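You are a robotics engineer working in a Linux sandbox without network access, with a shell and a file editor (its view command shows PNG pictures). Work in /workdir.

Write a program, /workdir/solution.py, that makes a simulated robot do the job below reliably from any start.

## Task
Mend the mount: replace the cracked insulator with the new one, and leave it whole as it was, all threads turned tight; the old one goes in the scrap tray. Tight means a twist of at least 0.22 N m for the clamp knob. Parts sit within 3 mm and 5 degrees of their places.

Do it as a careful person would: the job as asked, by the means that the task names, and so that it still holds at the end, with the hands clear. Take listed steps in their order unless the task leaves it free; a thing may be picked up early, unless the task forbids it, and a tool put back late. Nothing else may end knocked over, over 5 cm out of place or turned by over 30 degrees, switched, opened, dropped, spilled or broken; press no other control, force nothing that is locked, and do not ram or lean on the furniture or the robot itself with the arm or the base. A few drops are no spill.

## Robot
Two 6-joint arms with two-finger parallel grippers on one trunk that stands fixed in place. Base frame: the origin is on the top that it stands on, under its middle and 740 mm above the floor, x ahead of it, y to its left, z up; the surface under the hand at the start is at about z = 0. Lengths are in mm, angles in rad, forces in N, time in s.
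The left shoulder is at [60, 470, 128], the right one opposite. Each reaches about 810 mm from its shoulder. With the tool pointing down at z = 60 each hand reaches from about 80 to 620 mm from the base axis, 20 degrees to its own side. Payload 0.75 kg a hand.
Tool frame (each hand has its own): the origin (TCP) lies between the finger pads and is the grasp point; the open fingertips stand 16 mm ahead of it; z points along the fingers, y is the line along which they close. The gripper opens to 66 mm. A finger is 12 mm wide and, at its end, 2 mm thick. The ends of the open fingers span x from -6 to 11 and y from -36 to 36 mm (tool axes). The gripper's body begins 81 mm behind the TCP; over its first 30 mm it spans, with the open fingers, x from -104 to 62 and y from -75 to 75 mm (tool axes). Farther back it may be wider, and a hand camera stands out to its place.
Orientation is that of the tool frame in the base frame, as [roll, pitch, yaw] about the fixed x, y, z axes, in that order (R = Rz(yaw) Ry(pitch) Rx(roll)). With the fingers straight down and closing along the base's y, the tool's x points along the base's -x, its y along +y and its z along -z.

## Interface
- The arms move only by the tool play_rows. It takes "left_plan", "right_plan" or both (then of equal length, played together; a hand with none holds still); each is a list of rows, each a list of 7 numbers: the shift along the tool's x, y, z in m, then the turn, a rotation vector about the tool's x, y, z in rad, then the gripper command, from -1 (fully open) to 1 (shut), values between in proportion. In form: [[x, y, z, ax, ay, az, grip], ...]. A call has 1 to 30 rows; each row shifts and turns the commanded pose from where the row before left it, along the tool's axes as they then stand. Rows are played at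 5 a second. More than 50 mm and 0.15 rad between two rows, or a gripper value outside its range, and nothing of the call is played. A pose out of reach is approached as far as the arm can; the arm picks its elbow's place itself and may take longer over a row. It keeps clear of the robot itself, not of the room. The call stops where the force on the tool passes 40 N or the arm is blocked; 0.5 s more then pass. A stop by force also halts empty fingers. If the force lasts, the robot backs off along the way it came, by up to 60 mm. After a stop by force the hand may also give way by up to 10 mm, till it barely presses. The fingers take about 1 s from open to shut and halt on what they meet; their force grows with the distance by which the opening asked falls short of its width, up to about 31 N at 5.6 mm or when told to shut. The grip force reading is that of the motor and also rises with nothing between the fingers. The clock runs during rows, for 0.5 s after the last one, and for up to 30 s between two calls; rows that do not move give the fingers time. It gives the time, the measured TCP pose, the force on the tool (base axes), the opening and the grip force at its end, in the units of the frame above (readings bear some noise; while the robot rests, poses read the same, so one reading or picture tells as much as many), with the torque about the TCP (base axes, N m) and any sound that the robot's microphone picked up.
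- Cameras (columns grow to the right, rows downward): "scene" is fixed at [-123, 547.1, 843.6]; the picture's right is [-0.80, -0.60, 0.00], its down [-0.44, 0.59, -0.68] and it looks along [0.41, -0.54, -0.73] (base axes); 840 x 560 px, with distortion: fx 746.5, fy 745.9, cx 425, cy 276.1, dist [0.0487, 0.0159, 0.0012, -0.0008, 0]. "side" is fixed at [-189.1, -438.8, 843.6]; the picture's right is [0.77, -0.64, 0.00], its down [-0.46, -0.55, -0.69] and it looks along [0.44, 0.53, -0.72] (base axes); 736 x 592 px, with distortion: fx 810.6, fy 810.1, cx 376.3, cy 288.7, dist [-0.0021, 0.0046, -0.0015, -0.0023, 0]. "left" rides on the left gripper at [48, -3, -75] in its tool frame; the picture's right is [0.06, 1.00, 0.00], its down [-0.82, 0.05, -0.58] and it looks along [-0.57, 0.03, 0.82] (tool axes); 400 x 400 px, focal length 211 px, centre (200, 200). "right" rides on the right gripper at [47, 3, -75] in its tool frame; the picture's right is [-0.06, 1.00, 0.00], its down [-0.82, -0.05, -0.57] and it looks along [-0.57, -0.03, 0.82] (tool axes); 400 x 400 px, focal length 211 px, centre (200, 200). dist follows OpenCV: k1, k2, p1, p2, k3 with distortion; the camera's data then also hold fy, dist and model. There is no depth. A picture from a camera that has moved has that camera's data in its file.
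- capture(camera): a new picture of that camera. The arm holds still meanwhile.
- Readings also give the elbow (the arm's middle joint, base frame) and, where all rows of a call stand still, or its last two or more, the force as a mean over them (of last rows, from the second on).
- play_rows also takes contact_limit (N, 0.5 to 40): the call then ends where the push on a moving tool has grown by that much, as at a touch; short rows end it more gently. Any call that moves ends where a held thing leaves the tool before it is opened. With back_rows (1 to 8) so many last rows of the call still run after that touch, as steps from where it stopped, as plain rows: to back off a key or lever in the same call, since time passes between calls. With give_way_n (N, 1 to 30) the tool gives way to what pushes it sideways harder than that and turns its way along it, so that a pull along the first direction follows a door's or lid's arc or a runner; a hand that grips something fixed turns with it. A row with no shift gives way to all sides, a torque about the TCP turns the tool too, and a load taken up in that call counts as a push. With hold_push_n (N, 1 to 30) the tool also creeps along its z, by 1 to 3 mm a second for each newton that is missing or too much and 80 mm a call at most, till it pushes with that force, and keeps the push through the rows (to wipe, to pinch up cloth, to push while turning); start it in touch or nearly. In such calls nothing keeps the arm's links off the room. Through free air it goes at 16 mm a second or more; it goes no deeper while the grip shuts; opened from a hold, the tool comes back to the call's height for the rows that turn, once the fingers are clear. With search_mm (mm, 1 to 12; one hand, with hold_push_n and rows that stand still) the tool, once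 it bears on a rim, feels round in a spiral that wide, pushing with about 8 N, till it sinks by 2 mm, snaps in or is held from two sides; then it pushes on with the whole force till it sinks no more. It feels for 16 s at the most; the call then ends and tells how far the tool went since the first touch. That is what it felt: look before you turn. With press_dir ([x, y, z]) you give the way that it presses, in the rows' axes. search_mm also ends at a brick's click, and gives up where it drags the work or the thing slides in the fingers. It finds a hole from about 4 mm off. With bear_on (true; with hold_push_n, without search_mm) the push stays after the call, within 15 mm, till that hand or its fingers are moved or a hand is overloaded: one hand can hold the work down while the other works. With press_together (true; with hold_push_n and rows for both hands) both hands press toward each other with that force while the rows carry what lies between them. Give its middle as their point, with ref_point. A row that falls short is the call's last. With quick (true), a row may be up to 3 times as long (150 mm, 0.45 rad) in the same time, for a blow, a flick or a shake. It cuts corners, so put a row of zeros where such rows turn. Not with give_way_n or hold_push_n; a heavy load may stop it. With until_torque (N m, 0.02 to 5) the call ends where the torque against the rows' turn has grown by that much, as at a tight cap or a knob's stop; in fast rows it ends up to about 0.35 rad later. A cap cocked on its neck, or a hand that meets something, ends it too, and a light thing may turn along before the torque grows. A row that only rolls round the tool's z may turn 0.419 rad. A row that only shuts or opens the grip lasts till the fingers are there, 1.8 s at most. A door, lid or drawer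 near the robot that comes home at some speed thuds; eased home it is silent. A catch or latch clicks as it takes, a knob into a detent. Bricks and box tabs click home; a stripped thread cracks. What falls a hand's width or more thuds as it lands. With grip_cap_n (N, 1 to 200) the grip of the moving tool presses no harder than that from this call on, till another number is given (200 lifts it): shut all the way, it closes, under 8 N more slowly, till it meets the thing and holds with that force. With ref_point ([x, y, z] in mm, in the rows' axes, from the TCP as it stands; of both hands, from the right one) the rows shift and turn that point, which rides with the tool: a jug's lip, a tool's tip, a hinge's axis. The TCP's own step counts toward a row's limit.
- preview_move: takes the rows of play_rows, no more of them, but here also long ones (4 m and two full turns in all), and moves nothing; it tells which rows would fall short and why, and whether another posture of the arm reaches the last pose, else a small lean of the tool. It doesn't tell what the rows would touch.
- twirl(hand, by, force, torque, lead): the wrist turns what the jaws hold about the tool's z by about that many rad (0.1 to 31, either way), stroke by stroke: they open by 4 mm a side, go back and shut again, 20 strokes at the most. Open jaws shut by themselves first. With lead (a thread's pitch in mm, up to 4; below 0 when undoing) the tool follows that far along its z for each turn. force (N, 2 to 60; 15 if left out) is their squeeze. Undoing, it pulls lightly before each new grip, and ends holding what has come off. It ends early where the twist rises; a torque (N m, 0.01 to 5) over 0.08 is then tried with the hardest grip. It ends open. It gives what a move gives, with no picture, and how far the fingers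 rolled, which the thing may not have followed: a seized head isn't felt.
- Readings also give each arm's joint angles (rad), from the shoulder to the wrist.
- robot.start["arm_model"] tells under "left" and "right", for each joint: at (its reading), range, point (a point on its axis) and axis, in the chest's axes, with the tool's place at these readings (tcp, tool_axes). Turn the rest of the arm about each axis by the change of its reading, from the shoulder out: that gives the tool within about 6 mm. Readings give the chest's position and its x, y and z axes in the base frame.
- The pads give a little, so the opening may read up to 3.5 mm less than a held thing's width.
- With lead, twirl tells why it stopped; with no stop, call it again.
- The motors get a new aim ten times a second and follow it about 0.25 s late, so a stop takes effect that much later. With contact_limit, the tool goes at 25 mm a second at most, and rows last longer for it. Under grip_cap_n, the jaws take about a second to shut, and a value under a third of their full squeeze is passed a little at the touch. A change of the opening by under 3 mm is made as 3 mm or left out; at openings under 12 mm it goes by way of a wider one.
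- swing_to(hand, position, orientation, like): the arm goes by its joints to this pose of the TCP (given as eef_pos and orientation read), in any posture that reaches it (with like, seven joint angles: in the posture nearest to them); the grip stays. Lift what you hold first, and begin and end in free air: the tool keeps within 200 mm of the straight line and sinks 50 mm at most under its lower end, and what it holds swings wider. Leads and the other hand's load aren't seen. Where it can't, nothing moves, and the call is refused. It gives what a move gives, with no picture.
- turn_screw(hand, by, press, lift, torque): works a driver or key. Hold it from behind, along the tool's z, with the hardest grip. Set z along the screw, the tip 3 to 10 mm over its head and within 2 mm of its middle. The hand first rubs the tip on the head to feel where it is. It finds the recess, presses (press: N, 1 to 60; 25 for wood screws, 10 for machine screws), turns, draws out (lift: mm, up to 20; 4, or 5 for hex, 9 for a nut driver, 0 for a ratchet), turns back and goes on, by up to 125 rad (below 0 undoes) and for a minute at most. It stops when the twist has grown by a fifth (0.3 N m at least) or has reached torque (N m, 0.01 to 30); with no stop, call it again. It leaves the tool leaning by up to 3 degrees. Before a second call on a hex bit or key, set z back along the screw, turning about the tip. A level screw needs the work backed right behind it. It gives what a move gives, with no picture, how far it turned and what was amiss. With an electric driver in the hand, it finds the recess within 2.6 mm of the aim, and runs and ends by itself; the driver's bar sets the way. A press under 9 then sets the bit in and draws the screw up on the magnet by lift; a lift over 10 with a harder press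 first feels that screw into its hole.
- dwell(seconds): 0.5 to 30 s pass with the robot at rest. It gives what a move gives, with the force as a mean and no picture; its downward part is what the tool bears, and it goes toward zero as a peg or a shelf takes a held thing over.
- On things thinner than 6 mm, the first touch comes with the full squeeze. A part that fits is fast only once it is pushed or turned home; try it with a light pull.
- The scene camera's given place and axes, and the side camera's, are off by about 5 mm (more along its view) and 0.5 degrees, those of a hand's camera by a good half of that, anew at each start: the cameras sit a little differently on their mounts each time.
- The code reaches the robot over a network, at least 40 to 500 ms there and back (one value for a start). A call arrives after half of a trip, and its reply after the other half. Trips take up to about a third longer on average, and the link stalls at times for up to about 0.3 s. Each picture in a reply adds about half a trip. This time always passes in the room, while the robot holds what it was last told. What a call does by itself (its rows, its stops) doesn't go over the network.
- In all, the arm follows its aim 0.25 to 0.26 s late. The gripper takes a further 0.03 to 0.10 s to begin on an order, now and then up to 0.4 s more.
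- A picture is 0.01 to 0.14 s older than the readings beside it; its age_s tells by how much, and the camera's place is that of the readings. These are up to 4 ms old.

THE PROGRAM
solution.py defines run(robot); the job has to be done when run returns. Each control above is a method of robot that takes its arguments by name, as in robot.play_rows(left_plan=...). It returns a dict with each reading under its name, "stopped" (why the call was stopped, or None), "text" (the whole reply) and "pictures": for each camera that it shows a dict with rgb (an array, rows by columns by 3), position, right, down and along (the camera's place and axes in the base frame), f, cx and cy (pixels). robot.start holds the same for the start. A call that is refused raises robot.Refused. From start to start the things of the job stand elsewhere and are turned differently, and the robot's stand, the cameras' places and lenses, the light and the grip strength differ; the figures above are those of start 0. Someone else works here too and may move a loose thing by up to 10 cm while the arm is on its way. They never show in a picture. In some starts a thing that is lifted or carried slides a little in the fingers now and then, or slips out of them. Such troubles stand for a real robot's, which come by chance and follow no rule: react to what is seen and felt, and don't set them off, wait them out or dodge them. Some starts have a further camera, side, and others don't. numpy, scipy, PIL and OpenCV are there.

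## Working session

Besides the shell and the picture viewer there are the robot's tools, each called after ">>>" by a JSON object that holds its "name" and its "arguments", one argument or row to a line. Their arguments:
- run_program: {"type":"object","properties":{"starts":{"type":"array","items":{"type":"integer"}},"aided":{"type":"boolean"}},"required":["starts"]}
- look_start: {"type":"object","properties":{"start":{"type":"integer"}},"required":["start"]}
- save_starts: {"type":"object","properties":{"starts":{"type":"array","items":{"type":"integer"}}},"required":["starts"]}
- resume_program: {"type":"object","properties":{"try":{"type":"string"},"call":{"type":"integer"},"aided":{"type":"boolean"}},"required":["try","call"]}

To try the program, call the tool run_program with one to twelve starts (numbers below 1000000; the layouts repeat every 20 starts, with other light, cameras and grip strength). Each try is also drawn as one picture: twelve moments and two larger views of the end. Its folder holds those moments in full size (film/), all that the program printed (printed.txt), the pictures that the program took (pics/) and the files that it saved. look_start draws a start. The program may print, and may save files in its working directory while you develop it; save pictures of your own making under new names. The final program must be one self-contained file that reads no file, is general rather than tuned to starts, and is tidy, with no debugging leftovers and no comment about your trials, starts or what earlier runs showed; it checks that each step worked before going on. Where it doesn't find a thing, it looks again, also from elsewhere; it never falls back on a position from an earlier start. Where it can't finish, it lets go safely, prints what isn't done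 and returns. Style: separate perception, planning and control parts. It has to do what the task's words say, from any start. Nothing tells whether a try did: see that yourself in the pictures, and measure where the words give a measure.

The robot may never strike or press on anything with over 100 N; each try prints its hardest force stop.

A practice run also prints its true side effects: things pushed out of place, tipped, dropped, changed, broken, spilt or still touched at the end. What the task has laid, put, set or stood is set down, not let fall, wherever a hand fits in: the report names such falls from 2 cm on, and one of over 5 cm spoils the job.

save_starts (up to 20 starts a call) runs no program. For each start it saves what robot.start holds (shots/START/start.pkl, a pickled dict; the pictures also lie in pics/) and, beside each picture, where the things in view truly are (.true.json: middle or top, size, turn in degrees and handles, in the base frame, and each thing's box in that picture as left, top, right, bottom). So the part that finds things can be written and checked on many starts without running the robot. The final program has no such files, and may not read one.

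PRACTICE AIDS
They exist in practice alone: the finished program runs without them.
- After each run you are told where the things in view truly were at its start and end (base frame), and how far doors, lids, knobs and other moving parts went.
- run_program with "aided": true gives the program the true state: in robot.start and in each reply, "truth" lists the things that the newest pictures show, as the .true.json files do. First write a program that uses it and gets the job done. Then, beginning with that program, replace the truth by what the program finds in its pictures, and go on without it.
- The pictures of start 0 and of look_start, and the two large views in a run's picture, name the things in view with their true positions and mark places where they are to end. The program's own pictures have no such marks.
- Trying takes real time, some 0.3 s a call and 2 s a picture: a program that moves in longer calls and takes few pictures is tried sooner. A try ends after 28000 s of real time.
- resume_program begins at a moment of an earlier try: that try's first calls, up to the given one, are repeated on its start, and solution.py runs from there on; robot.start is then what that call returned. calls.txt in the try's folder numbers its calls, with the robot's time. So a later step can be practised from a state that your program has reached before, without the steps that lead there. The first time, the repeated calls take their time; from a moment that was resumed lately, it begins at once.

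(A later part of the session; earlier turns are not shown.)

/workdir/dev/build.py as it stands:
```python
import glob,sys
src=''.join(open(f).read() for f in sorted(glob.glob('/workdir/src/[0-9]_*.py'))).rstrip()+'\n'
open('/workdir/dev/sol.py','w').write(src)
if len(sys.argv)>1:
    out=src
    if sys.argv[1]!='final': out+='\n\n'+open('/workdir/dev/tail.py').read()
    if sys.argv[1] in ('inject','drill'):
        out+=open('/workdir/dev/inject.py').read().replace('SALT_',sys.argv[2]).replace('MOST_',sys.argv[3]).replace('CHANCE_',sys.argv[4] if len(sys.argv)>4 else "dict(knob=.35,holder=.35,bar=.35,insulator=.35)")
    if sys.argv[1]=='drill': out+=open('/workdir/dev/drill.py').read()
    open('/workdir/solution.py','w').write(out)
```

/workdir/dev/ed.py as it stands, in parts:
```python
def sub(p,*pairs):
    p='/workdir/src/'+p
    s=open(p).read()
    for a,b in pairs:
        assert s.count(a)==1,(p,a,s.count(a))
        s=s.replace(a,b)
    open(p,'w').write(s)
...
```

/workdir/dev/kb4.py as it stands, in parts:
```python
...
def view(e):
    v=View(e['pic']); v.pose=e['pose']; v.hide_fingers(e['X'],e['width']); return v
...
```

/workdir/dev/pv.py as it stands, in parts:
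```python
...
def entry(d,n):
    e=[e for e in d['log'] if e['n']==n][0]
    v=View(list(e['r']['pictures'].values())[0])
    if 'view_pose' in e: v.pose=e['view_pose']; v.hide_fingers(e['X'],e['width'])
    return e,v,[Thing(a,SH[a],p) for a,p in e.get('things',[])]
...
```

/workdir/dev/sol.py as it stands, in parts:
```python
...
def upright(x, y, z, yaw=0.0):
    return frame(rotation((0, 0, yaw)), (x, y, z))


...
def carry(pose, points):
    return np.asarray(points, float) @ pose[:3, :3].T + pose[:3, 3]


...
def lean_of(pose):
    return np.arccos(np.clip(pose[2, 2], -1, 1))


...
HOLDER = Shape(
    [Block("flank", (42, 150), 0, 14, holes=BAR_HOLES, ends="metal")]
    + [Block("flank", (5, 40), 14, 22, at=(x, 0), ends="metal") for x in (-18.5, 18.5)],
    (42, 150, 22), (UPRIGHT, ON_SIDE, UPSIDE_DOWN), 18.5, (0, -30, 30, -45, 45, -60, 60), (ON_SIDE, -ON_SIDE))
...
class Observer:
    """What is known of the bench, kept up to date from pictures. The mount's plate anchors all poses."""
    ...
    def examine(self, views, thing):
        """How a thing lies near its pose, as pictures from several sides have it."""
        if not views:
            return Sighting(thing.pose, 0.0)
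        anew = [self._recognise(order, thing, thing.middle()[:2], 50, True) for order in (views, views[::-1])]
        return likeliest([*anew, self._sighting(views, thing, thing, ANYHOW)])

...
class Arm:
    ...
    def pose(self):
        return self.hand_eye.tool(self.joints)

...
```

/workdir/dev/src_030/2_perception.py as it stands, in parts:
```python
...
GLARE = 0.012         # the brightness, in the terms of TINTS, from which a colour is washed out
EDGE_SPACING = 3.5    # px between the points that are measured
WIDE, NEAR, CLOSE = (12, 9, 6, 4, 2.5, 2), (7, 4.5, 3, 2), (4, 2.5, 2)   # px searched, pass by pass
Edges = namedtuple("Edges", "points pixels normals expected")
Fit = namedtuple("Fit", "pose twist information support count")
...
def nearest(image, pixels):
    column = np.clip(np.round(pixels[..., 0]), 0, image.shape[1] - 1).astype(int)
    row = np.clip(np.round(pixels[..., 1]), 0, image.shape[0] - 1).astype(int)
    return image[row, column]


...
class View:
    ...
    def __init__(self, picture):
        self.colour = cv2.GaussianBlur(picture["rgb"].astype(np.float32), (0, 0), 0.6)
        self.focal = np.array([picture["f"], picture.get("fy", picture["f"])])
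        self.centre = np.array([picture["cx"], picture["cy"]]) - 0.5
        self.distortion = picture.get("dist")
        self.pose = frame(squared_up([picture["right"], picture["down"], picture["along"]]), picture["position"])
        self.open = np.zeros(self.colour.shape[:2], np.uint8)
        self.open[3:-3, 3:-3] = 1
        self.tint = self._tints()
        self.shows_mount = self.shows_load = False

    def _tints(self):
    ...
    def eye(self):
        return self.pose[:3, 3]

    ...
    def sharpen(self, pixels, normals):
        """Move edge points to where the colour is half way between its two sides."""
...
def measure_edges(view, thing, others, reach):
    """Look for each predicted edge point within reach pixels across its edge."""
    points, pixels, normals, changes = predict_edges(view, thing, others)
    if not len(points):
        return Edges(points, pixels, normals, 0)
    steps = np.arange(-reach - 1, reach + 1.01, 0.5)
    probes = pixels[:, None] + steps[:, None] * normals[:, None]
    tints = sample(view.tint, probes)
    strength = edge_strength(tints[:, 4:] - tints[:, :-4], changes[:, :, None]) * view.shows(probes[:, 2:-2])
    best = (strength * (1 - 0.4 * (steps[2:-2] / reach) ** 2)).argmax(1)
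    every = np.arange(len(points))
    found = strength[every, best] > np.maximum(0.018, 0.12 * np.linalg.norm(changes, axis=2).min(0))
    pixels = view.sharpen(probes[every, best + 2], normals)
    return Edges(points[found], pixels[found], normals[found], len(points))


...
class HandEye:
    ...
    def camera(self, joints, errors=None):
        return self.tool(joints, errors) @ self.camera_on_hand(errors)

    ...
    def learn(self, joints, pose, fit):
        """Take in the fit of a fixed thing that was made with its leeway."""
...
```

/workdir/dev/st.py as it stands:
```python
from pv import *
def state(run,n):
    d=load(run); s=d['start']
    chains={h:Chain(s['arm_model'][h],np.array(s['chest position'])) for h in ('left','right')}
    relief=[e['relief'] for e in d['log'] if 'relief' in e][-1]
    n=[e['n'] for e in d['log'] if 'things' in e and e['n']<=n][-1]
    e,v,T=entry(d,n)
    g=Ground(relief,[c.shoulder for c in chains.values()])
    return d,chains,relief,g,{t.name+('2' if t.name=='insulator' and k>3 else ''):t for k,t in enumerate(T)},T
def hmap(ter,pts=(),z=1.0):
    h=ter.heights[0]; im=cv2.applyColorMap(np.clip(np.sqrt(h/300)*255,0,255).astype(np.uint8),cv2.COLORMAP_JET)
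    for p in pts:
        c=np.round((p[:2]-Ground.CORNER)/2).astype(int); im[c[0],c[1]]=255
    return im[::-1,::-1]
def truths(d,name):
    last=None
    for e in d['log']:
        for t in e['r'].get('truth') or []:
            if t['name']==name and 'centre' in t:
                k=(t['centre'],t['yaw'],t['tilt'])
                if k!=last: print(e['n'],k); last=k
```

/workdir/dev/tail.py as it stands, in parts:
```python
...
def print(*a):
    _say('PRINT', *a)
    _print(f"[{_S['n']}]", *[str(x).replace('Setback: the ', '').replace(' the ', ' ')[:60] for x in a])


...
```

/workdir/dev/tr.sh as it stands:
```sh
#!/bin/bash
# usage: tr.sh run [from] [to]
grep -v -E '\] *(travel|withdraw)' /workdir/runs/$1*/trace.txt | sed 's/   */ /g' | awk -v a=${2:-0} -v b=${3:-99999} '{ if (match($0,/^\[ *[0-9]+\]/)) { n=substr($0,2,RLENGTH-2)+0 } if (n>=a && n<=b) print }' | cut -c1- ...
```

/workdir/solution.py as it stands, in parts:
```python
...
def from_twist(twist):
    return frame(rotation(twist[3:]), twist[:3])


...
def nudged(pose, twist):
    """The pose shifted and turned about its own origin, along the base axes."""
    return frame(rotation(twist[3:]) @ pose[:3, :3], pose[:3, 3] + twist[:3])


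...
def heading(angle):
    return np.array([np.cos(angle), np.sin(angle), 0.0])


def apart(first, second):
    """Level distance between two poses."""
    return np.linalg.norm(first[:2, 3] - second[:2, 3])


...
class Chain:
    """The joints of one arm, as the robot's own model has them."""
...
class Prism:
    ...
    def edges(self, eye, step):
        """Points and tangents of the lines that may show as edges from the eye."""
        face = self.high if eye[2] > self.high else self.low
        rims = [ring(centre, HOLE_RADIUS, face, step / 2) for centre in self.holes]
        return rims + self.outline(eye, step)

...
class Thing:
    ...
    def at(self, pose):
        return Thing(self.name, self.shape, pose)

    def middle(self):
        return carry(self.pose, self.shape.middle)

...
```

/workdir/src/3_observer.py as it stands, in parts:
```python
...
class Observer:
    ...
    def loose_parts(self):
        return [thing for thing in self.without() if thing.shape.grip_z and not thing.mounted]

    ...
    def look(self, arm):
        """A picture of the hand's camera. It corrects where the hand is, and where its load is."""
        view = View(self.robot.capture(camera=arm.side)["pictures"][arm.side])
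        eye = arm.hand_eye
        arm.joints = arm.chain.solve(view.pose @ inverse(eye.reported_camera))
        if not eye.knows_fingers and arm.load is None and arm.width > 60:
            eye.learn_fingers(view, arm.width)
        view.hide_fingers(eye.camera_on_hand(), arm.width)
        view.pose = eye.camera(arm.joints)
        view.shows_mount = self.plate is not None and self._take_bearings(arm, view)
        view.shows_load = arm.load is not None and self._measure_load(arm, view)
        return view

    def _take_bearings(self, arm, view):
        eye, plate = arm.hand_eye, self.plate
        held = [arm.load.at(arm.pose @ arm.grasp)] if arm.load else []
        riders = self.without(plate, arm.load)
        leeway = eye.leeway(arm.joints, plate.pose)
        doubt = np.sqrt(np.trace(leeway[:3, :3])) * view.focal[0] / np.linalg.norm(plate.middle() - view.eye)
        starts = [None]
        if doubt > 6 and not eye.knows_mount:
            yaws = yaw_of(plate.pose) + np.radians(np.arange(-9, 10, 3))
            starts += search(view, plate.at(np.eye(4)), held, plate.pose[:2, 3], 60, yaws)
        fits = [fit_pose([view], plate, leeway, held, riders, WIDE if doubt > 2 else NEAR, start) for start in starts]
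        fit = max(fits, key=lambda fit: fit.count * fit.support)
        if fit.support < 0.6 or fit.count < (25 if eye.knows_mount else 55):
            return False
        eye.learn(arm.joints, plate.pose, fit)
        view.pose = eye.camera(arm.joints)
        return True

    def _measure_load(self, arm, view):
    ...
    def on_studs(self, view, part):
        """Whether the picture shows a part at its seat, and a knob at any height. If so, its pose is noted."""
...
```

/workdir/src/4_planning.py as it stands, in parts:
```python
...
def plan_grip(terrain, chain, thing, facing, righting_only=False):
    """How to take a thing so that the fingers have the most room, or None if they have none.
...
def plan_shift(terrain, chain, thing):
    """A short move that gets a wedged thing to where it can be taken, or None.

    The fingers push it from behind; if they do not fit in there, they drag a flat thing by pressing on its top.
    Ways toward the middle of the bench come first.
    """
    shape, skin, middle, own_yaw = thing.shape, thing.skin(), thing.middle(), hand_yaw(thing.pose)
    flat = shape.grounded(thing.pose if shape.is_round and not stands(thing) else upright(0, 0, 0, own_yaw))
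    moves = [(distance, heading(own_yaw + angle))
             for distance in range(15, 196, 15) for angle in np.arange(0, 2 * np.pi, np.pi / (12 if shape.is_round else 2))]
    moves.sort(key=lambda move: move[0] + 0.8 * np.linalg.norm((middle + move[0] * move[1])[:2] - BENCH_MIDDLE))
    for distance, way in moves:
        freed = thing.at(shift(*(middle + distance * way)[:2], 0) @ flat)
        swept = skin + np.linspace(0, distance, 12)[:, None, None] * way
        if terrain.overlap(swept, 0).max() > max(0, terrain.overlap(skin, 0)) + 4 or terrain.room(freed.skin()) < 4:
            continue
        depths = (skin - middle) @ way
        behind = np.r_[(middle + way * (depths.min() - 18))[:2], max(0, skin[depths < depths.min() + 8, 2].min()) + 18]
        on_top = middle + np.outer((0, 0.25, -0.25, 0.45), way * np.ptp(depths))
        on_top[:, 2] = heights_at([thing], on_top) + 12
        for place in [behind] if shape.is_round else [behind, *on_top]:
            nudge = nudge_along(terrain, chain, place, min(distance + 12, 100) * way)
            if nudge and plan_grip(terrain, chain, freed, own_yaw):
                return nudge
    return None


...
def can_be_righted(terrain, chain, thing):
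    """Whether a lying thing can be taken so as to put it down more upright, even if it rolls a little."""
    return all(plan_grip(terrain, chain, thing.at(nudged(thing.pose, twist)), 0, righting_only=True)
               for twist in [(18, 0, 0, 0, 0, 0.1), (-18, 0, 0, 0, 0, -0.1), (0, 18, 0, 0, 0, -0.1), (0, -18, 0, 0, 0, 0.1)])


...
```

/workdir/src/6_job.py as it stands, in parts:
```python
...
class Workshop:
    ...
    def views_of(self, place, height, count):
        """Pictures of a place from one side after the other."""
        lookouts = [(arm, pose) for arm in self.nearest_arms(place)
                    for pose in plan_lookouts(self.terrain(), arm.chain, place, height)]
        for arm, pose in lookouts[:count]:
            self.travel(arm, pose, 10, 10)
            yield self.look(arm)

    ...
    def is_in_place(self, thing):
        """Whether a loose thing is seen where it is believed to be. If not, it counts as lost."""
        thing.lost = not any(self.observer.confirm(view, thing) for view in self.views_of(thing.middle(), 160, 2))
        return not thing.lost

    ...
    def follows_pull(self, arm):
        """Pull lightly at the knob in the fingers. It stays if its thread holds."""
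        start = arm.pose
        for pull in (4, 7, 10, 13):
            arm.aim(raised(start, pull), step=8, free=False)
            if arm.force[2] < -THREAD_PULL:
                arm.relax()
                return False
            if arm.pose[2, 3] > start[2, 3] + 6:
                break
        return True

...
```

```bash
cd /workdir/dev; grep -n "EXAMINE holder\|spot holder" ../runs/030_start56/trace.txt | cut -c1-200 | tail -32 | head -14; cat > t20.py <<'EOF'
from st import *
import time,sys
d,chains,relief,g,N,T=state('030_start56',191)
o=Observer(None,[c.shoulder for c in chains.values()]); o.things=T; o.plate=N['mount']; o.ground=g
t=N['holder']; t.lost=True
def show(s): return f"{s.score:.2f} {carry(s.pose,HOLDER.middle).round()} lean {np.degrees(lean_of(s.pose)):.0f} x {s.pose[:3,0].round(2)} y {s.pose[:3,1].round(2)}"
for ns in eval(sys.argv[1]):
    t0=time.time(); V=[entry(d,n)[1] for n in ns]
    t.pose=upright(228,285,0,0)
    s=o.examine(V,t); print(ns,show(s),round(time.time()-t0))
EOF
python - <<'EOF'
from ed import *
sub('2_perception.py',
("""    pixels = view.sharpen(probes[every, best + 2], normals)
    return Edges(points[found], pixels[found], normals[found], len(points))
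""","""    burnt_out = ~found & (nearest(view.colour, probes[:, len(steps) // 2 + np.array([-4, 4])]) > WHITE).all((1, 2))
    pixels = view.sharpen(probes[every, best + 2], normals)
    return Edges(points[found], pixels[found], normals[found], len(points) - burnt_out.sum() / 2)
"""),
("EDGE_SPACING = 3.5 ","WHITE = 238           # the level from which a picture is burnt out, so that an edge may not show\nEDGE_SPACING = 3.5 "))
EOF
python build.py; python t20.py "[(189,191)]" & python t20.py "[(193,195)]"; wait
```

```text
148:[191]       spot holder True (240.5 243.1 21.2 yaw 17 lean 90.4)  TRUE 233.3 290.2 foot 0.0 tilt 90 yaw -78.0
153:[195]       EXAMINE holder 0.49 (237.7 273.2 22.1 yaw 12 lean 101.6) middle [227.1 271.0 19.8]  TRUE 233.3 290.2 foot 0.0 tilt 90 yaw -78.0
157:[197]       spot holder True (231.0 278.9 21.1 yaw 16 lean 90.2)  TRUE 233.3 290.2 foot 0.0 tilt 90 yaw -78.0
162:[201]       EXAMINE holder 0.49 (232.9 290.9 21.4 yaw -168 lean 179.9) middle [232.9 290.9 10.4]  TRUE 233.3 290.2 foot 0.0 tilt 90 yaw -78.0
163:[201]       spot holder False (262.3 320.3 43.3 yaw 2 lean 5.7)  TRUE 233.3 290.2 foot 0.0 tilt 90 yaw -78.0
167:[203]       spot holder False (262.3 320.3 43.3 yaw 2 lean 5.7)  TRUE 233.3 290.2 foot 0.0 tilt 90 yaw -78.0
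171:[206]       spot holder False (262.3 320.3 43.3 yaw 2 lean 5.7)  TRUE 233.3 290.2 foot 0.0 tilt 90 yaw -78.0
173:[206]       spot holder True (-64.7 276.4 21.0 yaw 17 lean 90.0)  TRUE 233.3 290.2 foot 0.0 tilt 90 yaw -78.0
178:[210]       EXAMINE holder 0.19 (-35.9 274.5 21.2 yaw -102 lean 89.9) middle [-38.3 263.7 21.2]  TRUE 233.3 290.2 foot 0.0 tilt 90 yaw -78.0
179:[210]       spot holder False (262.3 320.3 43.3 yaw 2 lean 5.7)  TRUE 233.3 290.2 foot 0.0 tilt 90 yaw -78.0
183:[212]       spot holder False (262.3 320.3 43.3 yaw 2 lean 5.7)  TRUE 233.3 290.2 foot 0.0 tilt 90 yaw -78.0
187:[214]       spot holder True (194.7 164.2 96.0 yaw -156 lean 155.5)  TRUE 233.3 290.2 foot 0.0 tilt 90 yaw -78.0
192:[218]       EXAMINE holder 0.47 (194.8 214.6 50.3 yaw -7 lean 67.3) middle [204.9 214.4 54.5]  TRUE 233.3 290.2 foot 0.0 tilt 90 yaw -78.0
193:[218]       spot holder False (262.3 320.3 43.3 yaw 2 lean 5.7)  TRUE 233.3 290.2 foot 0.0 tilt 90 yaw -78.0
(189, 191) 0.59 [216. 301.  28.] lean 98 x [-0.1  -0.16  0.98] y [-0.26  0.96  0.13] 11
(193, 195) 0.54 [220. 290.  20.] lean 91 x [-0.02 -0.    1.  ] y [-0.21  0.98 -0.  ] 11
```

```bash
cd /workdir/dev; cp src_030/2_perception.py ../src/2_perception.py; python build.py; awk 'length>120{print FILENAME":"FNR": "$0}' ../src/*.py; cat > unused.py <<'EOF'
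import ast,collections,re
src=open('/workdir/dev/sol.py').read(); tree=ast.parse(src)
uses=collections.Counter()
for n in ast.walk(tree):
    if isinstance(n,ast.Name) and isinstance(n.ctx,ast.Load): uses[n.id]+=1
    if isinstance(n,ast.Attribute) and isinstance(n.ctx,ast.Load): uses[n.attr]+=1
for n in ast.walk(tree):
    names=[]
    if isinstance(n,(ast.FunctionDef,ast.ClassDef)): names=[n.name]
    if isinstance(n,ast.Name) and isinstance(n.ctx,ast.Store): names=[n.id]
    if isinstance(n,ast.Attribute) and isinstance(n.ctx,ast.Store): names=[n.attr]
    if isinstance(n,(ast.Import,ast.ImportFrom)): names=[a.asname or a.name for a in n.names]
    for x in names:
        if not uses[x] and not x.startswith('__') and x!='_': print('unused',x,n.lineno)
for f in ast.walk(tree):
    if isinstance(f,ast.FunctionDef):
        loads={n.id for n in ast.walk(f) if isinstance(n,ast.Name) and isinstance(n.ctx,ast.Load)}
        for n in ast.walk(f):
            x=n.arg if isinstance(n,ast.arg) else n.id if isinstance(n,ast.Name) and isinstance(n.ctx,ast.Store) else None
            if x and x not in loads and x not in('_','self'): print('local',f.name,x)
import builtins
defined=set(dir(builtins))|{n.name for n in ast.walk(tree) if isinstance(n,(ast.FunctionDef,ast.ClassDef))}|{n.id for n in ast.walk(tree) if isinstance(n,ast.Name) and isinstance(n.ctx,ast.Store)}|{n.arg for n in ast.walk(tree) if isinstance(n,ast.arg)}|{a.asname or a.name for n in ast.walk(tree) if isinstance(n,(ast.Import,ast.ImportFrom)) for a in n.names}|{n.name for n in ast.walk(tree) if isinstance(n,ast.ExceptHandler)}
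for n in ast.walk(tree):
    if isinstance(n,ast.Name) and n.id not in defined: print('undefined',n.id,n.lineno)
EOF
python unused.py; grep -n "self.reply" ../src/*.py tail.py inject.py drill.py | head
```

```text
../src/2_perception.py:165:     return Fit(thing.pose @ from_twist(twist), twist, information, count / sum(edges.expected for edges in found), count)
../src/4_planning.py:79:     """Whether a thing is held well from above by its middle. A knob has to be right on the line that the hand rolls about."""
../src/4_planning.py:179:              for distance in range(15, 196, 15) for angle in np.arange(0, 2 * np.pi, np.pi / (12 if shape.is_round else 2))]
../src/4_planning.py:224:                for twist in [(18, 0, 0, 0, 0, 0.1), (-18, 0, 0, 0, 0, -0.1), (0, 18, 0, 0, 0, -0.1), (0, -18, 0, 0, 0, 0.1)])
../src/4_planning.py:244:         totals.append(np.where((room >= 4) & (spin < Chain.MOST_SPIN - 0.2), cost + 12 * (28 - room) + 10 * spin, np.inf))
../src/6_job.py:204:         beside = [other for other in self.observer.loose_parts() if other is not thing and apart(other.pose, thing.pose) < 220]
../src/6_job.py:330:         small = [other.middle() for other in self.observer.loose_parts() if other.shape.is_round and not thing.shape.is_round]
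../src/6_job.py:457:         if part.mounted and not any(self.observer.on_studs(view, part) for view in self.views_of(part.middle(), 170, 3)):
unused run 2318
unused shows_mount 516
unused shows_mount 955
local outline eye
../src/5_control.py:77:        self.reply = reply
```

```bash
cd /workdir/dev; cat tail.py | head -120; cat ts.sh
```

```text
# ---- development logging (not part of the final program)
import pickle as _pk, time as _tm, traceback as _tb
_f = lambda v, p=1: ' '.join(f'{x:.{p}f}' for x in v)
_LOG, _S = [], dict(n=0, depth=0, truth=None, shop=None, t=0)


_TR, _print = open('trace.txt', 'w'), print


def _say(*a):
    _print(f"[{_S['n']:3d}]" + '  ' * _S['depth'], *a, file=_TR, flush=True)


def print(*a):
    _say('PRINT', *a)
    _print(f"[{_S['n']}]", *[str(x).replace('Setback: the ', '').replace(' the ', ' ')[:60] for x in a])


class _Proxy:
    def __init__(s, robot):
        s._r, s.start, s.Refused = robot, robot.start, robot.Refused

    def __getattr__(s, name):
        def call(**kw):
            r = getattr(s._r, name)(**kw)
            _S['n'] += 1
            if 'time' in r: _S['t'] = r['time']
            _LOG.append(dict(kind=name, n=_S['n'], kw=kw, r=r))
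            if r.get('truth'):
                _S['truth'] = r['truth']
            if name != 'capture' and (r.get('stopped') or 'sound' in r or 'short' in r['text']):
                _say('!!', r.get('stopped'), '|', r.get('sound'), '|', [l for l in r['text'].split('\n') if not l.startswith(('left', 'right', 'chest', 'time', 'stopped'))])
            return r
        return call


def _name(x):
    if isinstance(x, Thing): return x.name
    if isinstance(x, Arm): return x.side
    if isinstance(x, np.ndarray) and x.shape == (4, 4): return '(' + _f(x[:3, 3]) + f' yaw {np.degrees(hand_yaw(x)):.0f} lean {np.degrees(lean_of(x)):.1f})'
    if isinstance(x, np.ndarray) and x.ndim == 1: return '[' + _f(x) + ']'
    if isinstance(x, (float, np.floating)): return f'{x:.2f}'
    if isinstance(x, (list, dict)): return f'<{len(x)}>'
    if isinstance(x, View): return 'view'
    return str(x)


def _wrap(cls, name, after=None, before=True):
    old = getattr(cls, name)

    def new(self, *a, **k):
        if before:
            _say(name, *[_name(x) for x in a], *[f'{q}={_name(x)}' for q, x in k.items()])
        _S['depth'] += before
        n0 = _S['n']
        try:
            r = old(self, *a, **k)
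        except (Setback, Failure) as e:
            if not getattr(e, 'told', 0):
                e.told = 1; _say('RAISED', type(e).__name__, e)
            raise
        finally:
            _S['depth'] -= before
        if after:
            _S['calls'] = _S['n'] - n0
            after(self, r, *a, **k)
        return r
    setattr(cls, name, new)


def _true(name, pose):
    key = {'left knob': 'clamp knob', 'right knob': 'clamp knob', 'new insulator': 'insulator', 'feed bar': 'copper feed bar', 'holder': 'electrode holder'}.get(name, name)
    c = [t for t in _S['truth'] or [] if t['name'] == key and 'centre' in t]
    if not c or 'off' not in _S: return ''
    t = min(c, key=lambda t: np.linalg.norm(np.array(t['centre'][:2]) - pose[:2, 3]))
    return f" TRUE {_f(carry(_S['off'], t['centre'])[:2])} foot {t['foot_top_z'][0]} tilt {t['tilt']} yaw {t['yaw']}"


def _err(arm, goal):
    p = arm.pose
    return f"e {_f(p[:3, 3] - goal[:3, 3])} | {_f(np.degrees(rotation_vector(p[:3, :3] @ goal[:3, :3].T)))} F {_f(arm.reply[arm.side + '_wrist_force'], 0)} w {arm.width}"


_fits = []
_fit0 = fit_pose


def fit_pose(view, thing, *a, **k):
    r = _fit0(view, thing, *a, **k)
    _fits.append((thing.name, r))
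    del _fits[:-12]
    return r


def _fitstr(name):
    c = [r for n, r in _fits if n == name]
    if name == 'mount': c.sort(key=lambda r: r.count * r.support)
    return f'{name.split()[-1]} {c[-1].support:.2f}/{c[-1].count} d {_f(c[-1].twist[:3])} | {_f(np.degrees(c[-1].twist[3:]))}' if c else ''


def _looked(obs, view, arm):
    _LOG[-1].update(view_pose=view.pose.copy(), X=arm.hand_eye.camera_on_hand(), width=arm.width, side=arm.side,
                    things=[(t.name, t.pose.copy()) for t in obs.things], load=arm.load and arm.load.name)
    if obs.plate and 'off' not in _S:
        c = [t for t in _S['truth0'] or [] if t['name'] == 'copper feed bar']
        if c: _S['off'] = obs.plate.pose @ shift(-c[0]['centre'][0], -c[0]['centre'][1], 0)
    s = f"look {arm.side} {_name(arm.pose)} {'' if view.shows_mount else 'NO'} {_fitstr('mount')}"
    if arm.load:
        s += f"\n{' ' * (8 + 2 * _S['depth'])}{'' if view.shows_load else 'NO'} {_fitstr(arm.load.name)} grasp {_f(arm.grasp[:3, 3])} at {_name(arm.load.pose)}" + _true(arm.load.name, arm.load.pose)
    _say(s)
    _fits.clear()


_wrap(Observer, 'look', _looked, False)
_wrap(Observer, 'confirm', lambda o, r, view, t, *a: _say('confirm', r, _fitstr(t.name), _name(t.pose), _true(t.name, t.pose)), False)
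_wrap(Observer, 'spot', lambda o, r, views, t, *a, **k: _say('spot', t.name, r, _name(t.pose), _true(t.name, t.pose)), False)
_wrap(Observer, 'examine', lambda o, r, views, t: _say('EXAMINE', t.name, f'{r.score:.2f}', _name(r.pose), 'middle', _name(carry(r.pose, t.shape.middle)), _true(t.name, r.pose)), False)
_wrap(Observer, 'tell_cracked', lambda o, r, views, ins: _say('cracked', r and _name(r.pose), [count_colour(views, old, o.without(old)).tolist() for old in ins]), False)
_wrap(Observer, 'on_studs', lambda o, r, view, t: _say('on_studs', r, _fitstr(t.name), _name(t.pose), _true(t.name, t.pose)), False)
_wrap(Observer, 'spot_mount', lambda o, r, *a: _say('mount', r and _name(o.plate.pose)), False)
#!/bin/bash
/workdir/dev/tr.sh $1 $2 $3 | grep -v -E "look (left|right)|on_studs False|^ |find |put_on|take_off|get_clear|RAISED|\] reach|roll" | sed 's/stopped in row//; s/; the commanded pose.*//; s/ foot / f/; s/ tilt / t/' | cut -c1-${4:-170}
```

```bash
cd /workdir/dev; grep -n "reply\b\|shows_mount" tail.py inject.py drill.py | cut -c1-220; python - <<'EOF'
from ed import *
sub('2_perception.py',
("        self.shows_mount = self.shows_load = False\n","        self.shows_load = False\n"),
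("""    return Fit(thing.pose @ from_twist(twist), twist, information, count / sum(edges.expected for edges in found), count)
""","""    support = count / sum(edges.expected for edges in found)
    return Fit(thing.pose @ from_twist(twist), twist, information, support, count)
"""))
sub('3_observer.py',
("""        view.shows_mount = self.plate is not None and self._take_bearings(arm, view)
""","""        if self.plate:
            self._take_bearings(arm, view)
"""),
("""        if fit.support < 0.6 or fit.count < (25 if eye.knows_mount else 55):
            return False
        eye.learn(arm.joints, plate.pose, fit)
        view.pose = eye.camera(arm.joints)
        return True
""","""        if fit.support >= 0.6 and fit.count >= (25 if eye.knows_mount else 55):
            eye.learn(arm.joints, plate.pose, fit)
            view.pose = eye.camera(arm.joints)
"""))
sub('5_control.py',("        self.reply = reply\n",""))
sub('4_planning.py',
('''"""Whether a thing is held well from above by its middle. A knob has to be right on the line that the hand rolls about."""''',
 '''"""Whether a thing is held well from above by its middle; a knob, right on the line that the hand rolls about."""'''),
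("""    moves = [(distance, heading(own_yaw + angle))
             for distance in range(15, 196, 15) for angle in np.arange(0, 2 * np.pi, np.pi / (12 if shape.is_round else 2))]
""","""    angles = np.arange(0, 2 * np.pi, np.pi / (12 if shape.is_round else 2))
    moves = [(distance, heading(own_yaw + angle)) for distance in range(15, 196, 15) for angle in angles]
"""),
("""    return all(plan_grip(terrain, chain, thing.at(nudged(thing.pose, twist)), 0, righting_only=True)
               for twist in [(18, 0, 0, 0, 0, 0.1), (-18, 0, 0, 0, 0, -0.1), (0, 18, 0, 0, 0, -0.1), (0, -18, 0, 0, 0, 0.1)])
""","""    return all(plan_grip(terrain, chain, thing.at(nudged(thing.pose, (x, y, 0, 0, 0, yaw))), 0, righting_only=True)
               for x, y, yaw in [(18, 0, 0.1), (-18, 0, -0.1), (0, 18, -0.1), (0, -18, 0.1)])
"""),
("""        totals.append(np.where((room >= 4) & (spin < Chain.MOST_SPIN - 0.2), cost + 12 * (28 - room) + 10 * spin, np.inf))
""","""        possible = (room >= 4) & (spin < Chain.MOST_SPIN - 0.2)
        totals.append(np.where(possible, cost + 12 * (28 - room) + 10 * spin, np.inf))
"""))
sub('6_job.py',
("""        beside = [other for other in self.observer.loose_parts() if other is not thing and apart(other.pose, thing.pose) < 220]
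        knocked = [other for other in beside if not self.is_in_place(other)]
""","""        beside = [other for other in self.observer.loose_parts() if apart(other.pose, thing.pose) < 220]
        knocked = [other for other in beside if other is not thing and not self.is_in_place(other)]
"""),
("""        small = [other.middle() for other in self.observer.loose_parts() if other.shape.is_round and not thing.shape.is_round]
""","""        small = [other.middle() for other in self.observer.loose_parts()
                 if other.shape.is_round and not thing.shape.is_round]
"""),
("""        if part.mounted and not any(self.observer.on_studs(view, part) for view in self.views_of(part.middle(), 170, 3)):
""","""        views = self.views_of(part.middle(), 170, 3)
        if part.mounted and not any(self.observer.on_studs(view, part) for view in views):
"""))
s=open('tail.py').read()
s=s.replace("arm.reply[arm.side + '_wrist_force']","arm.force").replace("{'' if view.shows_mount else 'NO'} ","")
open('tail.py','w').write(s)
EOF
python build.py; python unused.py; awk 'length>120{print FILENAME":"FNR": "$0}' ../src/*.py;  grep -n "reply\b\|shows_mount" tail.py inject.py drill.py | cut -c1-220; python build.py final; cd ..; python -c "import solution"; wc solution.py
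```

```text
tail.py:81:    return f"e {_f(p[:3, 3] - goal[:3, 3])} | {_f(np.degrees(rotation_vector(p[:3, :3] @ goal[:3, :3].T)))} F {_f(arm.reply[arm.side + '_wrist_force'], 0)} w {arm.width}"
tail.py:107:    s = f"look {arm.side} {_name(arm.pose)} {'' if view.shows_mount else 'NO'} {_fitstr('mount')}"
tail.py:127:_wrap(Arm, 'roll', lambda arm, r, angle, *a, **k: arm.opening or _say(f'roll {angle:.2f}', _name(arm.pose), 'F', _f(arm.reply[arm.side + '_wrist_force'], 0), 'T', arm.reply[arm.side + '_torque'], 'w', arm.wid
unused run 2320
local outline eye
tail.py:127:_wrap(Arm, 'roll', lambda arm, r, angle, *a, **k: arm.opening or _say(f'roll {angle:.2f}', _name(arm.pose), 'F', _f(arm.force, 0), 'T', arm.reply[arm.side + '_torque'], 'w', arm.width), False)
  2333  13578 114065 solution.py
```

```bash
cd /workdir/dev; sed -i "s/arm.reply\[arm.side + '_torque'\]/arm.torque/" tail.py; cp -r ../src src_031; cd ..; grep -n "truth\|open(\|pickle" solution.py; md5sum solution.py
```

```text
884cc6ef1d45e6c49923f11511110b54  solution.py
```

>>> {"name": "run_program", "arguments": {
  "starts": [60,61,62,63,64,65,66,67,68,69]
}}

```text
start 60: the program ran to its end; ended at 942 s after 452 calls; force stops 0; side effects: none; picture: runs/031_start60/film.png
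truly, at the start (base frame, mm): insulator middle [173.0, 208.0, 23.0], turned -57.0 degrees; insulator middle [230.0, -5.0, 38.0], turned -90.0 degrees; copper feed bar middle [230.0, 50.0, 64.0], turned -90.0 degrees; electrode holder middle [230.0, 50.0, 79.0], turned -90.0 degrees; clamp knob middle [230.0, 105.0, 94.0], turned -90.0 degrees; clamp knob middle [230.0, -5.0, 94.0], turned -90.0 degrees; cracked insulator middle [230.0, 105.0, 38.0], turned -90.0 degrees; scrap tray top [339.0, -162.0, 4.0], turned -119.0 degrees; scrap tray middle [339.0, -162.0, 18.0], turned -119.0 degrees; leaflet middle [454.0, 168.0, 133.0], turned -90.0 degrees
truly, at the end (base frame, mm): insulator middle [230.0, 104.0, 38.0], turned -73.0 degrees; insulator middle [230.0, -5.0, 38.0], turned -90.0 degrees; copper feed bar middle [230.0, 49.0, 64.0], turned -90.0 degrees; electrode holder middle [230.0, 49.0, 79.0], turned -90.0 degrees; clamp knob middle [230.0, 105.0, 94.0], turned 44.0 degrees; clamp knob middle [230.0, -5.0, 94.0], turned -61.0 degrees; cracked insulator middle [339.0, -162.0, 27.0], turned -134.0 degrees; scrap tray top [339.0, -161.0, 4.0], turned -119.0 degrees; leaflet middle [454.0, 168.0, 133.0], turned -90.0 degrees; scrap tray middle [339.0, -161.0, 18.0], turned -119.0 degrees
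Setback: the cracked insulator is not where it was.
The right knob is tight: the wrist read 0.43 N m.
The left knob is tight: the wrist read 0.55 N m.
The mount is mended, and the cracked insulator is in the scrap tray.

start 61: the program ran to its end; ended at 1052 s after 469 calls; force stops 0; side effects: none; picture: runs/031_start61/film.png
truly, at the start (base frame, mm): insulator middle [352.0, 257.0, 23.0], turned -142.0 degrees; insulator middle [280.0, 45.0, 38.0], turned -90.0 degrees; copper feed bar middle [280.0, 100.0, 64.0], turned -90.0 degrees; electrode holder middle [280.0, 100.0, 79.0], turned -90.0 degrees; clamp knob middle [280.0, 155.0, 94.0], turned -90.0 degrees; clamp knob middle [280.0, 45.0, 94.0], turned -90.0 degrees; cracked insulator middle [280.0, 155.0, 38.0], turned -90.0 degrees; scrap tray top [133.0, -198.0, 4.0], turned -83.0 degrees; scrap tray middle [133.0, -198.0, 18.0], turned -83.0 degrees; leaflet middle [582.0, 2.0, 133.0], turned -103.0 degrees
truly, at the end (base frame, mm): insulator middle [280.0, 154.0, 38.0], turned -112.0 degrees; insulator middle [280.0, 45.0, 38.0], turned -90.0 degrees; copper feed bar middle [281.0, 100.0, 64.0], turned -90.0 degrees; electrode holder middle [280.0, 99.0, 79.0], turned -90.0 degrees; clamp knob middle [280.0, 155.0, 94.0], turned 29.0 degrees; clamp knob middle [280.0, 45.0, 94.0], turned 22.0 degrees; cracked insulator middle [132.0, -200.0, 27.0], turned 76.0 degrees; scrap tray top [133.0, -198.0, 4.0], turned -83.0 degrees; scrap tray middle [133.0, -198.0, 18.0], turned -83.0 degrees
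The right knob is tight: the wrist read 0.45 N m.
The left knob is tight: the wrist read 0.44 N m.
The mount is mended, and the cracked insulator is in the scrap tray.

start 62: the program ran to its end; ended at 916 s after 401 calls; force stops 0; side effects: none; picture: runs/031_start62/film.png
truly, at the start (base frame, mm): insulator middle [258.0, 328.0, 23.0], turned 98.0 degrees; insulator middle [280.0, 45.0, 38.0], turned -90.0 degrees; copper feed bar middle [280.0, 100.0, 64.0], turned -90.0 degrees; electrode holder middle [280.0, 100.0, 79.0], turned -90.0 degrees; clamp knob middle [280.0, 155.0, 94.0], turned -90.0 degrees; clamp knob middle [280.0, 45.0, 94.0], turned -90.0 degrees; cracked insulator middle [280.0, 155.0, 38.0], turned -90.0 degrees; scrap tray top [304.0, -197.0, 4.0], turned -81.0 degrees; scrap tray middle [304.0, -197.0, 18.0], turned -81.0 degrees; leaflet middle [572.0, -14.0, 133.0], turned -89.0 degrees
truly, at the end (base frame, mm): insulator middle [280.0, 154.0, 38.0], turned 99.0 degrees; insulator middle [280.0, 45.0, 38.0], turned -90.0 degrees; copper feed bar middle [279.0, 101.0, 64.0], turned -90.0 degrees; electrode holder middle [279.0, 100.0, 79.0], turned -90.0 degrees; clamp knob middle [280.0, 155.0, 94.0], turned 9.0 degrees; clamp knob middle [280.0, 45.0, 94.0], turned -22.0 degrees; cracked insulator middle [304.0, -199.0, 27.0], turned 29.0 degrees; scrap tray top [304.0, -197.0, 4.0], turned -81.0 degrees; scrap tray middle [304.0, -197.0, 18.0], turned -81.0 degrees
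The right knob is tight: the wrist read 0.43 N m.
The left knob is tight: the wrist read 0.42 N m.
The mount is mended, and the cracked insulator is in the scrap tray.

start 63: the program ran to its end; ended at 805 s after 389 calls; force stops 0; side effects: none; picture: runs/031_start63/film.png
truly, at the start (base frame, mm): insulator middle [136.0, 242.0, 23.0], turned -79.0 degrees; insulator middle [230.0, 95.0, 38.0], turned -90.0 degrees; copper feed bar middle [230.0, 150.0, 64.0], turned -90.0 degrees; electrode holder middle [230.0, 150.0, 79.0], turned -90.0 degrees; clamp knob middle [230.0, 205.0, 94.0], turned -90.0 degrees; clamp knob middle [230.0, 95.0, 94.0], turned -90.0 degrees; cracked insulator middle [230.0, 205.0, 38.0], turned -90.0 degrees; scrap tray top [113.0, -168.0, 4.0], turned -124.0 degrees
truly, at the end (base frame, mm): insulator middle [231.0, 205.0, 38.0], turned -131.0 degrees; insulator middle [230.0, 95.0, 38.0], turned -90.0 degrees; copper feed bar middle [230.0, 150.0, 64.0], turned -90.0 degrees; electrode holder middle [229.0, 150.0, 79.0], turned -90.0 degrees; clamp knob middle [230.0, 205.0, 94.0], turned 2.0 degrees; clamp knob middle [230.0, 95.0, 94.0], turned -107.0 degrees; cracked insulator middle [113.0, -168.0, 27.0], turned 30.0 degrees; scrap tray top [113.0, -167.0, 4.0], turned -124.0 degrees
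The right knob is tight: the wrist read 0.48 N m.
The left knob is tight: the wrist read 0.49 N m.
The mount is mended, and the cracked insulator is in the scrap tray.

start 64: the program ran to its end; ended at 1067 s after 467 calls; force stops 0; side effects: none; picture: runs/031_start64/film.png
truly, at the start (base frame, mm): insulator middle [339.0, 143.0, 23.0], turned 161.0 degrees; insulator middle [230.0, 95.0, 38.0], turned -90.0 degrees; copper feed bar middle [230.0, 150.0, 64.0], turned -90.0 degrees; electrode holder middle [230.0, 150.0, 79.0], turned -90.0 degrees; clamp knob middle [230.0, 205.0, 94.0], turned -90.0 degrees; clamp knob middle [230.0, 95.0, 94.0], turned -90.0 degrees; cracked insulator middle [230.0, 205.0, 38.0], turned -90.0 degrees; scrap tray top [251.0, -195.0, 4.0], turned -59.0 degrees; leaflet middle [536.0, 87.0, 133.0], turned -97.0 degrees; scrap tray middle [251.0, -195.0, 18.0], turned -59.0 degrees
truly, at the end (base frame, mm): insulator middle [231.0, 205.0, 38.0], turned -106.0 degrees; insulator middle [230.0, 95.0, 38.0], turned -90.0 degrees; copper feed bar middle [231.0, 150.0, 64.0], turned -90.0 degrees; electrode holder middle [231.0, 149.0, 79.0], turned -90.0 degrees; clamp knob middle [230.0, 205.0, 94.0], turned 156.0 degrees; clamp knob middle [230.0, 95.0, 94.0], turned -26.0 degrees; cracked insulator middle [253.0, -197.0, 27.0], turned 18.0 degrees; scrap tray top [252.0, -195.0, 4.0], turned -59.0 degrees; scrap tray middle [252.0, -195.0, 18.0], turned -59.0 degrees
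The right knob is tight: the wrist read 0.44 N m.
The left knob is tight: the wrist read 0.43 N m.
The mount is mended, and the cracked insulator is in the scrap tray.

start 65: the program ran to its end; ended at 1051 s after 479 calls; force stops 0; side effects: none; picture: runs/031_start65/film.png
truly, at the start (base frame, mm): insulator middle [90.0, 129.0, 23.0], turned -96.0 degrees; insulator middle [230.0, 95.0, 38.0], turned -90.0 degrees; copper feed bar middle [230.0, 150.0, 64.0], turned -90.0 degrees; electrode holder middle [230.0, 150.0, 79.0], turned -90.0 degrees; clamp knob middle [230.0, 205.0, 94.0], turned -90.0 degrees; clamp knob middle [230.0, 95.0, 94.0], turned -90.0 degrees; cracked insulator middle [230.0, 205.0, 38.0], turned -90.0 degrees; scrap tray top [204.0, -194.0, 4.0], turned -59.0 degrees; leaflet middle [451.0, 176.0, 133.0], turned -71.0 degrees; scrap tray middle [204.0, -194.0, 18.0], turned -59.0 degrees
truly, at the end (base frame, mm): insulator middle [230.0, 205.0, 38.0], turned 164.0 degrees; insulator middle [230.0, 95.0, 38.0], turned -90.0 degrees; copper feed bar middle [230.0, 151.0, 64.0], turned -90.0 degrees; electrode holder middle [229.0, 150.0, 79.0], turned -90.0 degrees; clamp knob middle [230.0, 205.0, 94.0], turned 41.0 degrees; clamp knob middle [230.0, 95.0, 94.0], turned -78.0 degrees; cracked insulator middle [203.0, -194.0, 27.0], turned -45.0 degrees; scrap tray top [204.0, -193.0, 4.0], turned -59.0 degrees; scrap tray middle [204.0, -193.0, 18.0], turned -59.0 degrees; leaflet middle [451.0, 176.0, 133.0], turned -71.0 degrees
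Setback: the holder slipped out of the fingers.
The right knob is tight: the wrist read 0.47 N m.
The left knob is tight: the wrist read 0.41 N m.
The mount is mended, and the cracked insulator is in the scrap tray.

start 66: the program ran to its end; ended at 1201 s after 496 calls; force stops 0; side effects: none; picture: runs/031_start66/film.png
truly, at the start (base frame, mm): insulator middle [250.0, 192.0, 23.0], turned -78.0 degrees; insulator middle [280.0, -55.0, 38.0], turned -90.0 degrees; copper feed bar middle [280.0, 0.0, 64.0], turned -90.0 degrees; electrode holder middle [280.0, 0.0, 79.0], turned -90.0 degrees; clamp knob middle [280.0, 55.0, 94.0], turned -90.0 degrees; clamp knob middle [280.0, -55.0, 94.0], turned -90.0 degrees; cracked insulator middle [280.0, 55.0, 38.0], turned -90.0 degrees; scrap tray top [332.0, -228.0, 4.0], turned -128.0 degrees; scrap tray middle [332.0, -228.0, 18.0], turned -128.0 degrees; leaflet middle [582.0, -28.0, 133.0], turned -99.0 degrees
truly, at the end (base frame, mm): insulator middle [280.0, 56.0, 38.0], turned -76.0 degrees; insulator middle [280.0, -55.0, 38.0], turned -90.0 degrees; copper feed bar middle [280.0, 0.0, 64.0], turned -90.0 degrees; electrode holder middle [280.0, 0.0, 79.0], turned -90.0 degrees; clamp knob middle [280.0, 55.0, 94.0], turned 67.0 degrees; clamp knob middle [280.0, -55.0, 94.0], turned 0.0 degrees; cracked insulator middle [333.0, -230.0, 27.0], turned 45.0 degrees; scrap tray top [332.0, -228.0, 4.0], turned -128.0 degrees; scrap tray middle [332.0, -228.0, 18.0], turned -128.0 degrees
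Setback: the new insulator is not where it was.
The right knob is tight: the wrist read 0.49 N m.
The left knob is tight: the wrist read 0.40 N m.
The mount is mended, and the cracked insulator is in the scrap tray.

start 67: the program ran to its end; ended at 837 s after 434 calls; force stops 0; side effects: none; picture: runs/031_start67/film.png
truly, at the start (base frame, mm): insulator middle [154.0, 145.0, 23.0], turned -41.0 degrees; insulator middle [230.0, -5.0, 38.0], turned -90.0 degrees; copper feed bar middle [230.0, 50.0, 64.0], turned -90.0 degrees; electrode holder middle [230.0, 50.0, 79.0], turned -90.0 degrees; clamp knob middle [230.0, 105.0, 94.0], turned -90.0 degrees; clamp knob middle [230.0, -5.0, 94.0], turned -90.0 degrees; cracked insulator middle [230.0, 105.0, 38.0], turned -90.0 degrees; scrap tray top [129.0, -157.0, 4.0], turned -68.0 degrees; leaflet middle [542.0, -23.0, 133.0], turned -88.0 degrees; scrap tray middle [129.0, -157.0, 18.0], turned -68.0 degrees
truly, at the end (base frame, mm): insulator middle [230.0, 105.0, 38.0], turned -85.0 degrees; insulator middle [230.0, -5.0, 38.0], turned -90.0 degrees; copper feed bar middle [230.0, 50.0, 64.0], turned -90.0 degrees; electrode holder middle [230.0, 50.0, 79.0], turned -90.0 degrees; clamp knob middle [230.0, 105.0, 94.0], turned 4.0 degrees; clamp knob middle [230.0, -5.0, 94.0], turned -26.0 degrees; cracked insulator middle [130.0, -157.0, 27.0], turned 74.0 degrees; scrap tray top [129.0, -157.0, 4.0], turned -68.0 degrees; scrap tray middle [129.0, -157.0, 18.0], turned -68.0 degrees
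The right knob is tight: the wrist read 0.50 N m.
The left knob is tight: the wrist read 0.46 N m.
The mount is mended, and the cracked insulator is in the scrap tray.

start 68: the program ran to its end; ended at 928 s after 451 calls; force stops 0; side effects: none; picture: runs/031_start68/film.png
truly, at the start (base frame, mm): insulator middle [119.0, 227.0, 23.0], turned 108.0 degrees; insulator middle [230.0, -5.0, 38.0], turned -90.0 degrees; copper feed bar middle [230.0, 50.0, 64.0], turned -90.0 degrees; electrode holder middle [230.0, 50.0, 79.0], turned -90.0 degrees; clamp knob middle [230.0, 105.0, 94.0], turned -90.0 degrees; clamp knob middle [230.0, -5.0, 94.0], turned -90.0 degrees; cracked insulator middle [230.0, 105.0, 38.0], turned -90.0 degrees; scrap tray top [98.0, -186.0, 4.0], turned -111.0 degrees; leaflet middle [503.0, 126.0, 133.0], turned -91.0 degrees; scrap tray middle [98.0, -186.0, 18.0], turned -111.0 degrees
truly, at the end (base frame, mm): insulator middle [230.0, 104.0, 38.0], turned 76.0 degrees; insulator middle [230.0, -5.0, 38.0], turned -90.0 degrees; copper feed bar middle [231.0, 49.0, 64.0], turned -90.0 degrees; electrode holder middle [230.0, 50.0, 79.0], turned -90.0 degrees; clamp knob middle [230.0, 105.0, 94.0], turned -6.0 degrees; clamp knob middle [230.0, -5.0, 94.0], turned 1.0 degrees; cracked insulator middle [96.0, -186.0, 27.0], turned 91.0 degrees; scrap tray top [98.0, -185.0, 4.0], turned -111.0 degrees; scrap tray middle [98.0, -185.0, 18.0], turned -111.0 degrees
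The right knob is tight: the wrist read 0.43 N m.
The left knob is tight: the wrist read 0.44 N m.
The mount is mended, and the cracked insulator is in the scrap tray.

start 69: the program ran to its end; ended at 992 s after 417 calls; force stops 0; side effects: none; picture: runs/031_start69/film.png
truly, at the start (base frame, mm): insulator middle [313.0, 165.0, 23.0], turned 49.0 degrees; insulator middle [280.0, -55.0, 38.0], turned -90.0 degrees; copper feed bar middle [280.0, 0.0, 64.0], turned -90.0 degrees; electrode holder middle [280.0, 0.0, 79.0], turned -90.0 degrees; clamp knob middle [280.0, 55.0, 94.0], turned -90.0 degrees; clamp knob middle [280.0, -55.0, 94.0], turned -90.0 degrees; cracked insulator middle [280.0, 55.0, 38.0], turned -90.0 degrees; scrap tray top [215.0, -196.0, 4.0], turned -105.0 degrees; leaflet middle [481.0, 78.0, 133.0], turned -87.0 degrees; scrap tray middle [215.0, -196.0, 18.0], turned -105.0 degrees
truly, at the end (base frame, mm): insulator middle [280.0, 55.0, 38.0], turned 65.0 degrees; insulator middle [280.0, -55.0, 38.0], turned -90.0 degrees; copper feed bar middle [279.0, 0.0, 64.0], turned -90.0 degrees; electrode holder middle [279.0, 0.0, 79.0], turned -90.0 degrees; clamp knob middle [280.0, 55.0, 94.0], turned 32.0 degrees; clamp knob middle [280.0, -55.0, 94.0], turned 8.0 degrees; cracked insulator middle [212.0, -197.0, 27.0], turned 90.0 degrees; scrap tray top [215.0, -196.0, 4.0], turned -105.0 degrees; scrap tray middle [215.0, -196.0, 18.0], turned -105.0 degrees
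The right knob is tight: the wrist read 0.53 N m.
Setback: the left knob is not where it was.
The left knob is tight: the wrist read 0.48 N m.
The mount is mended, and the cracked insulator is in the scrap tray.
```

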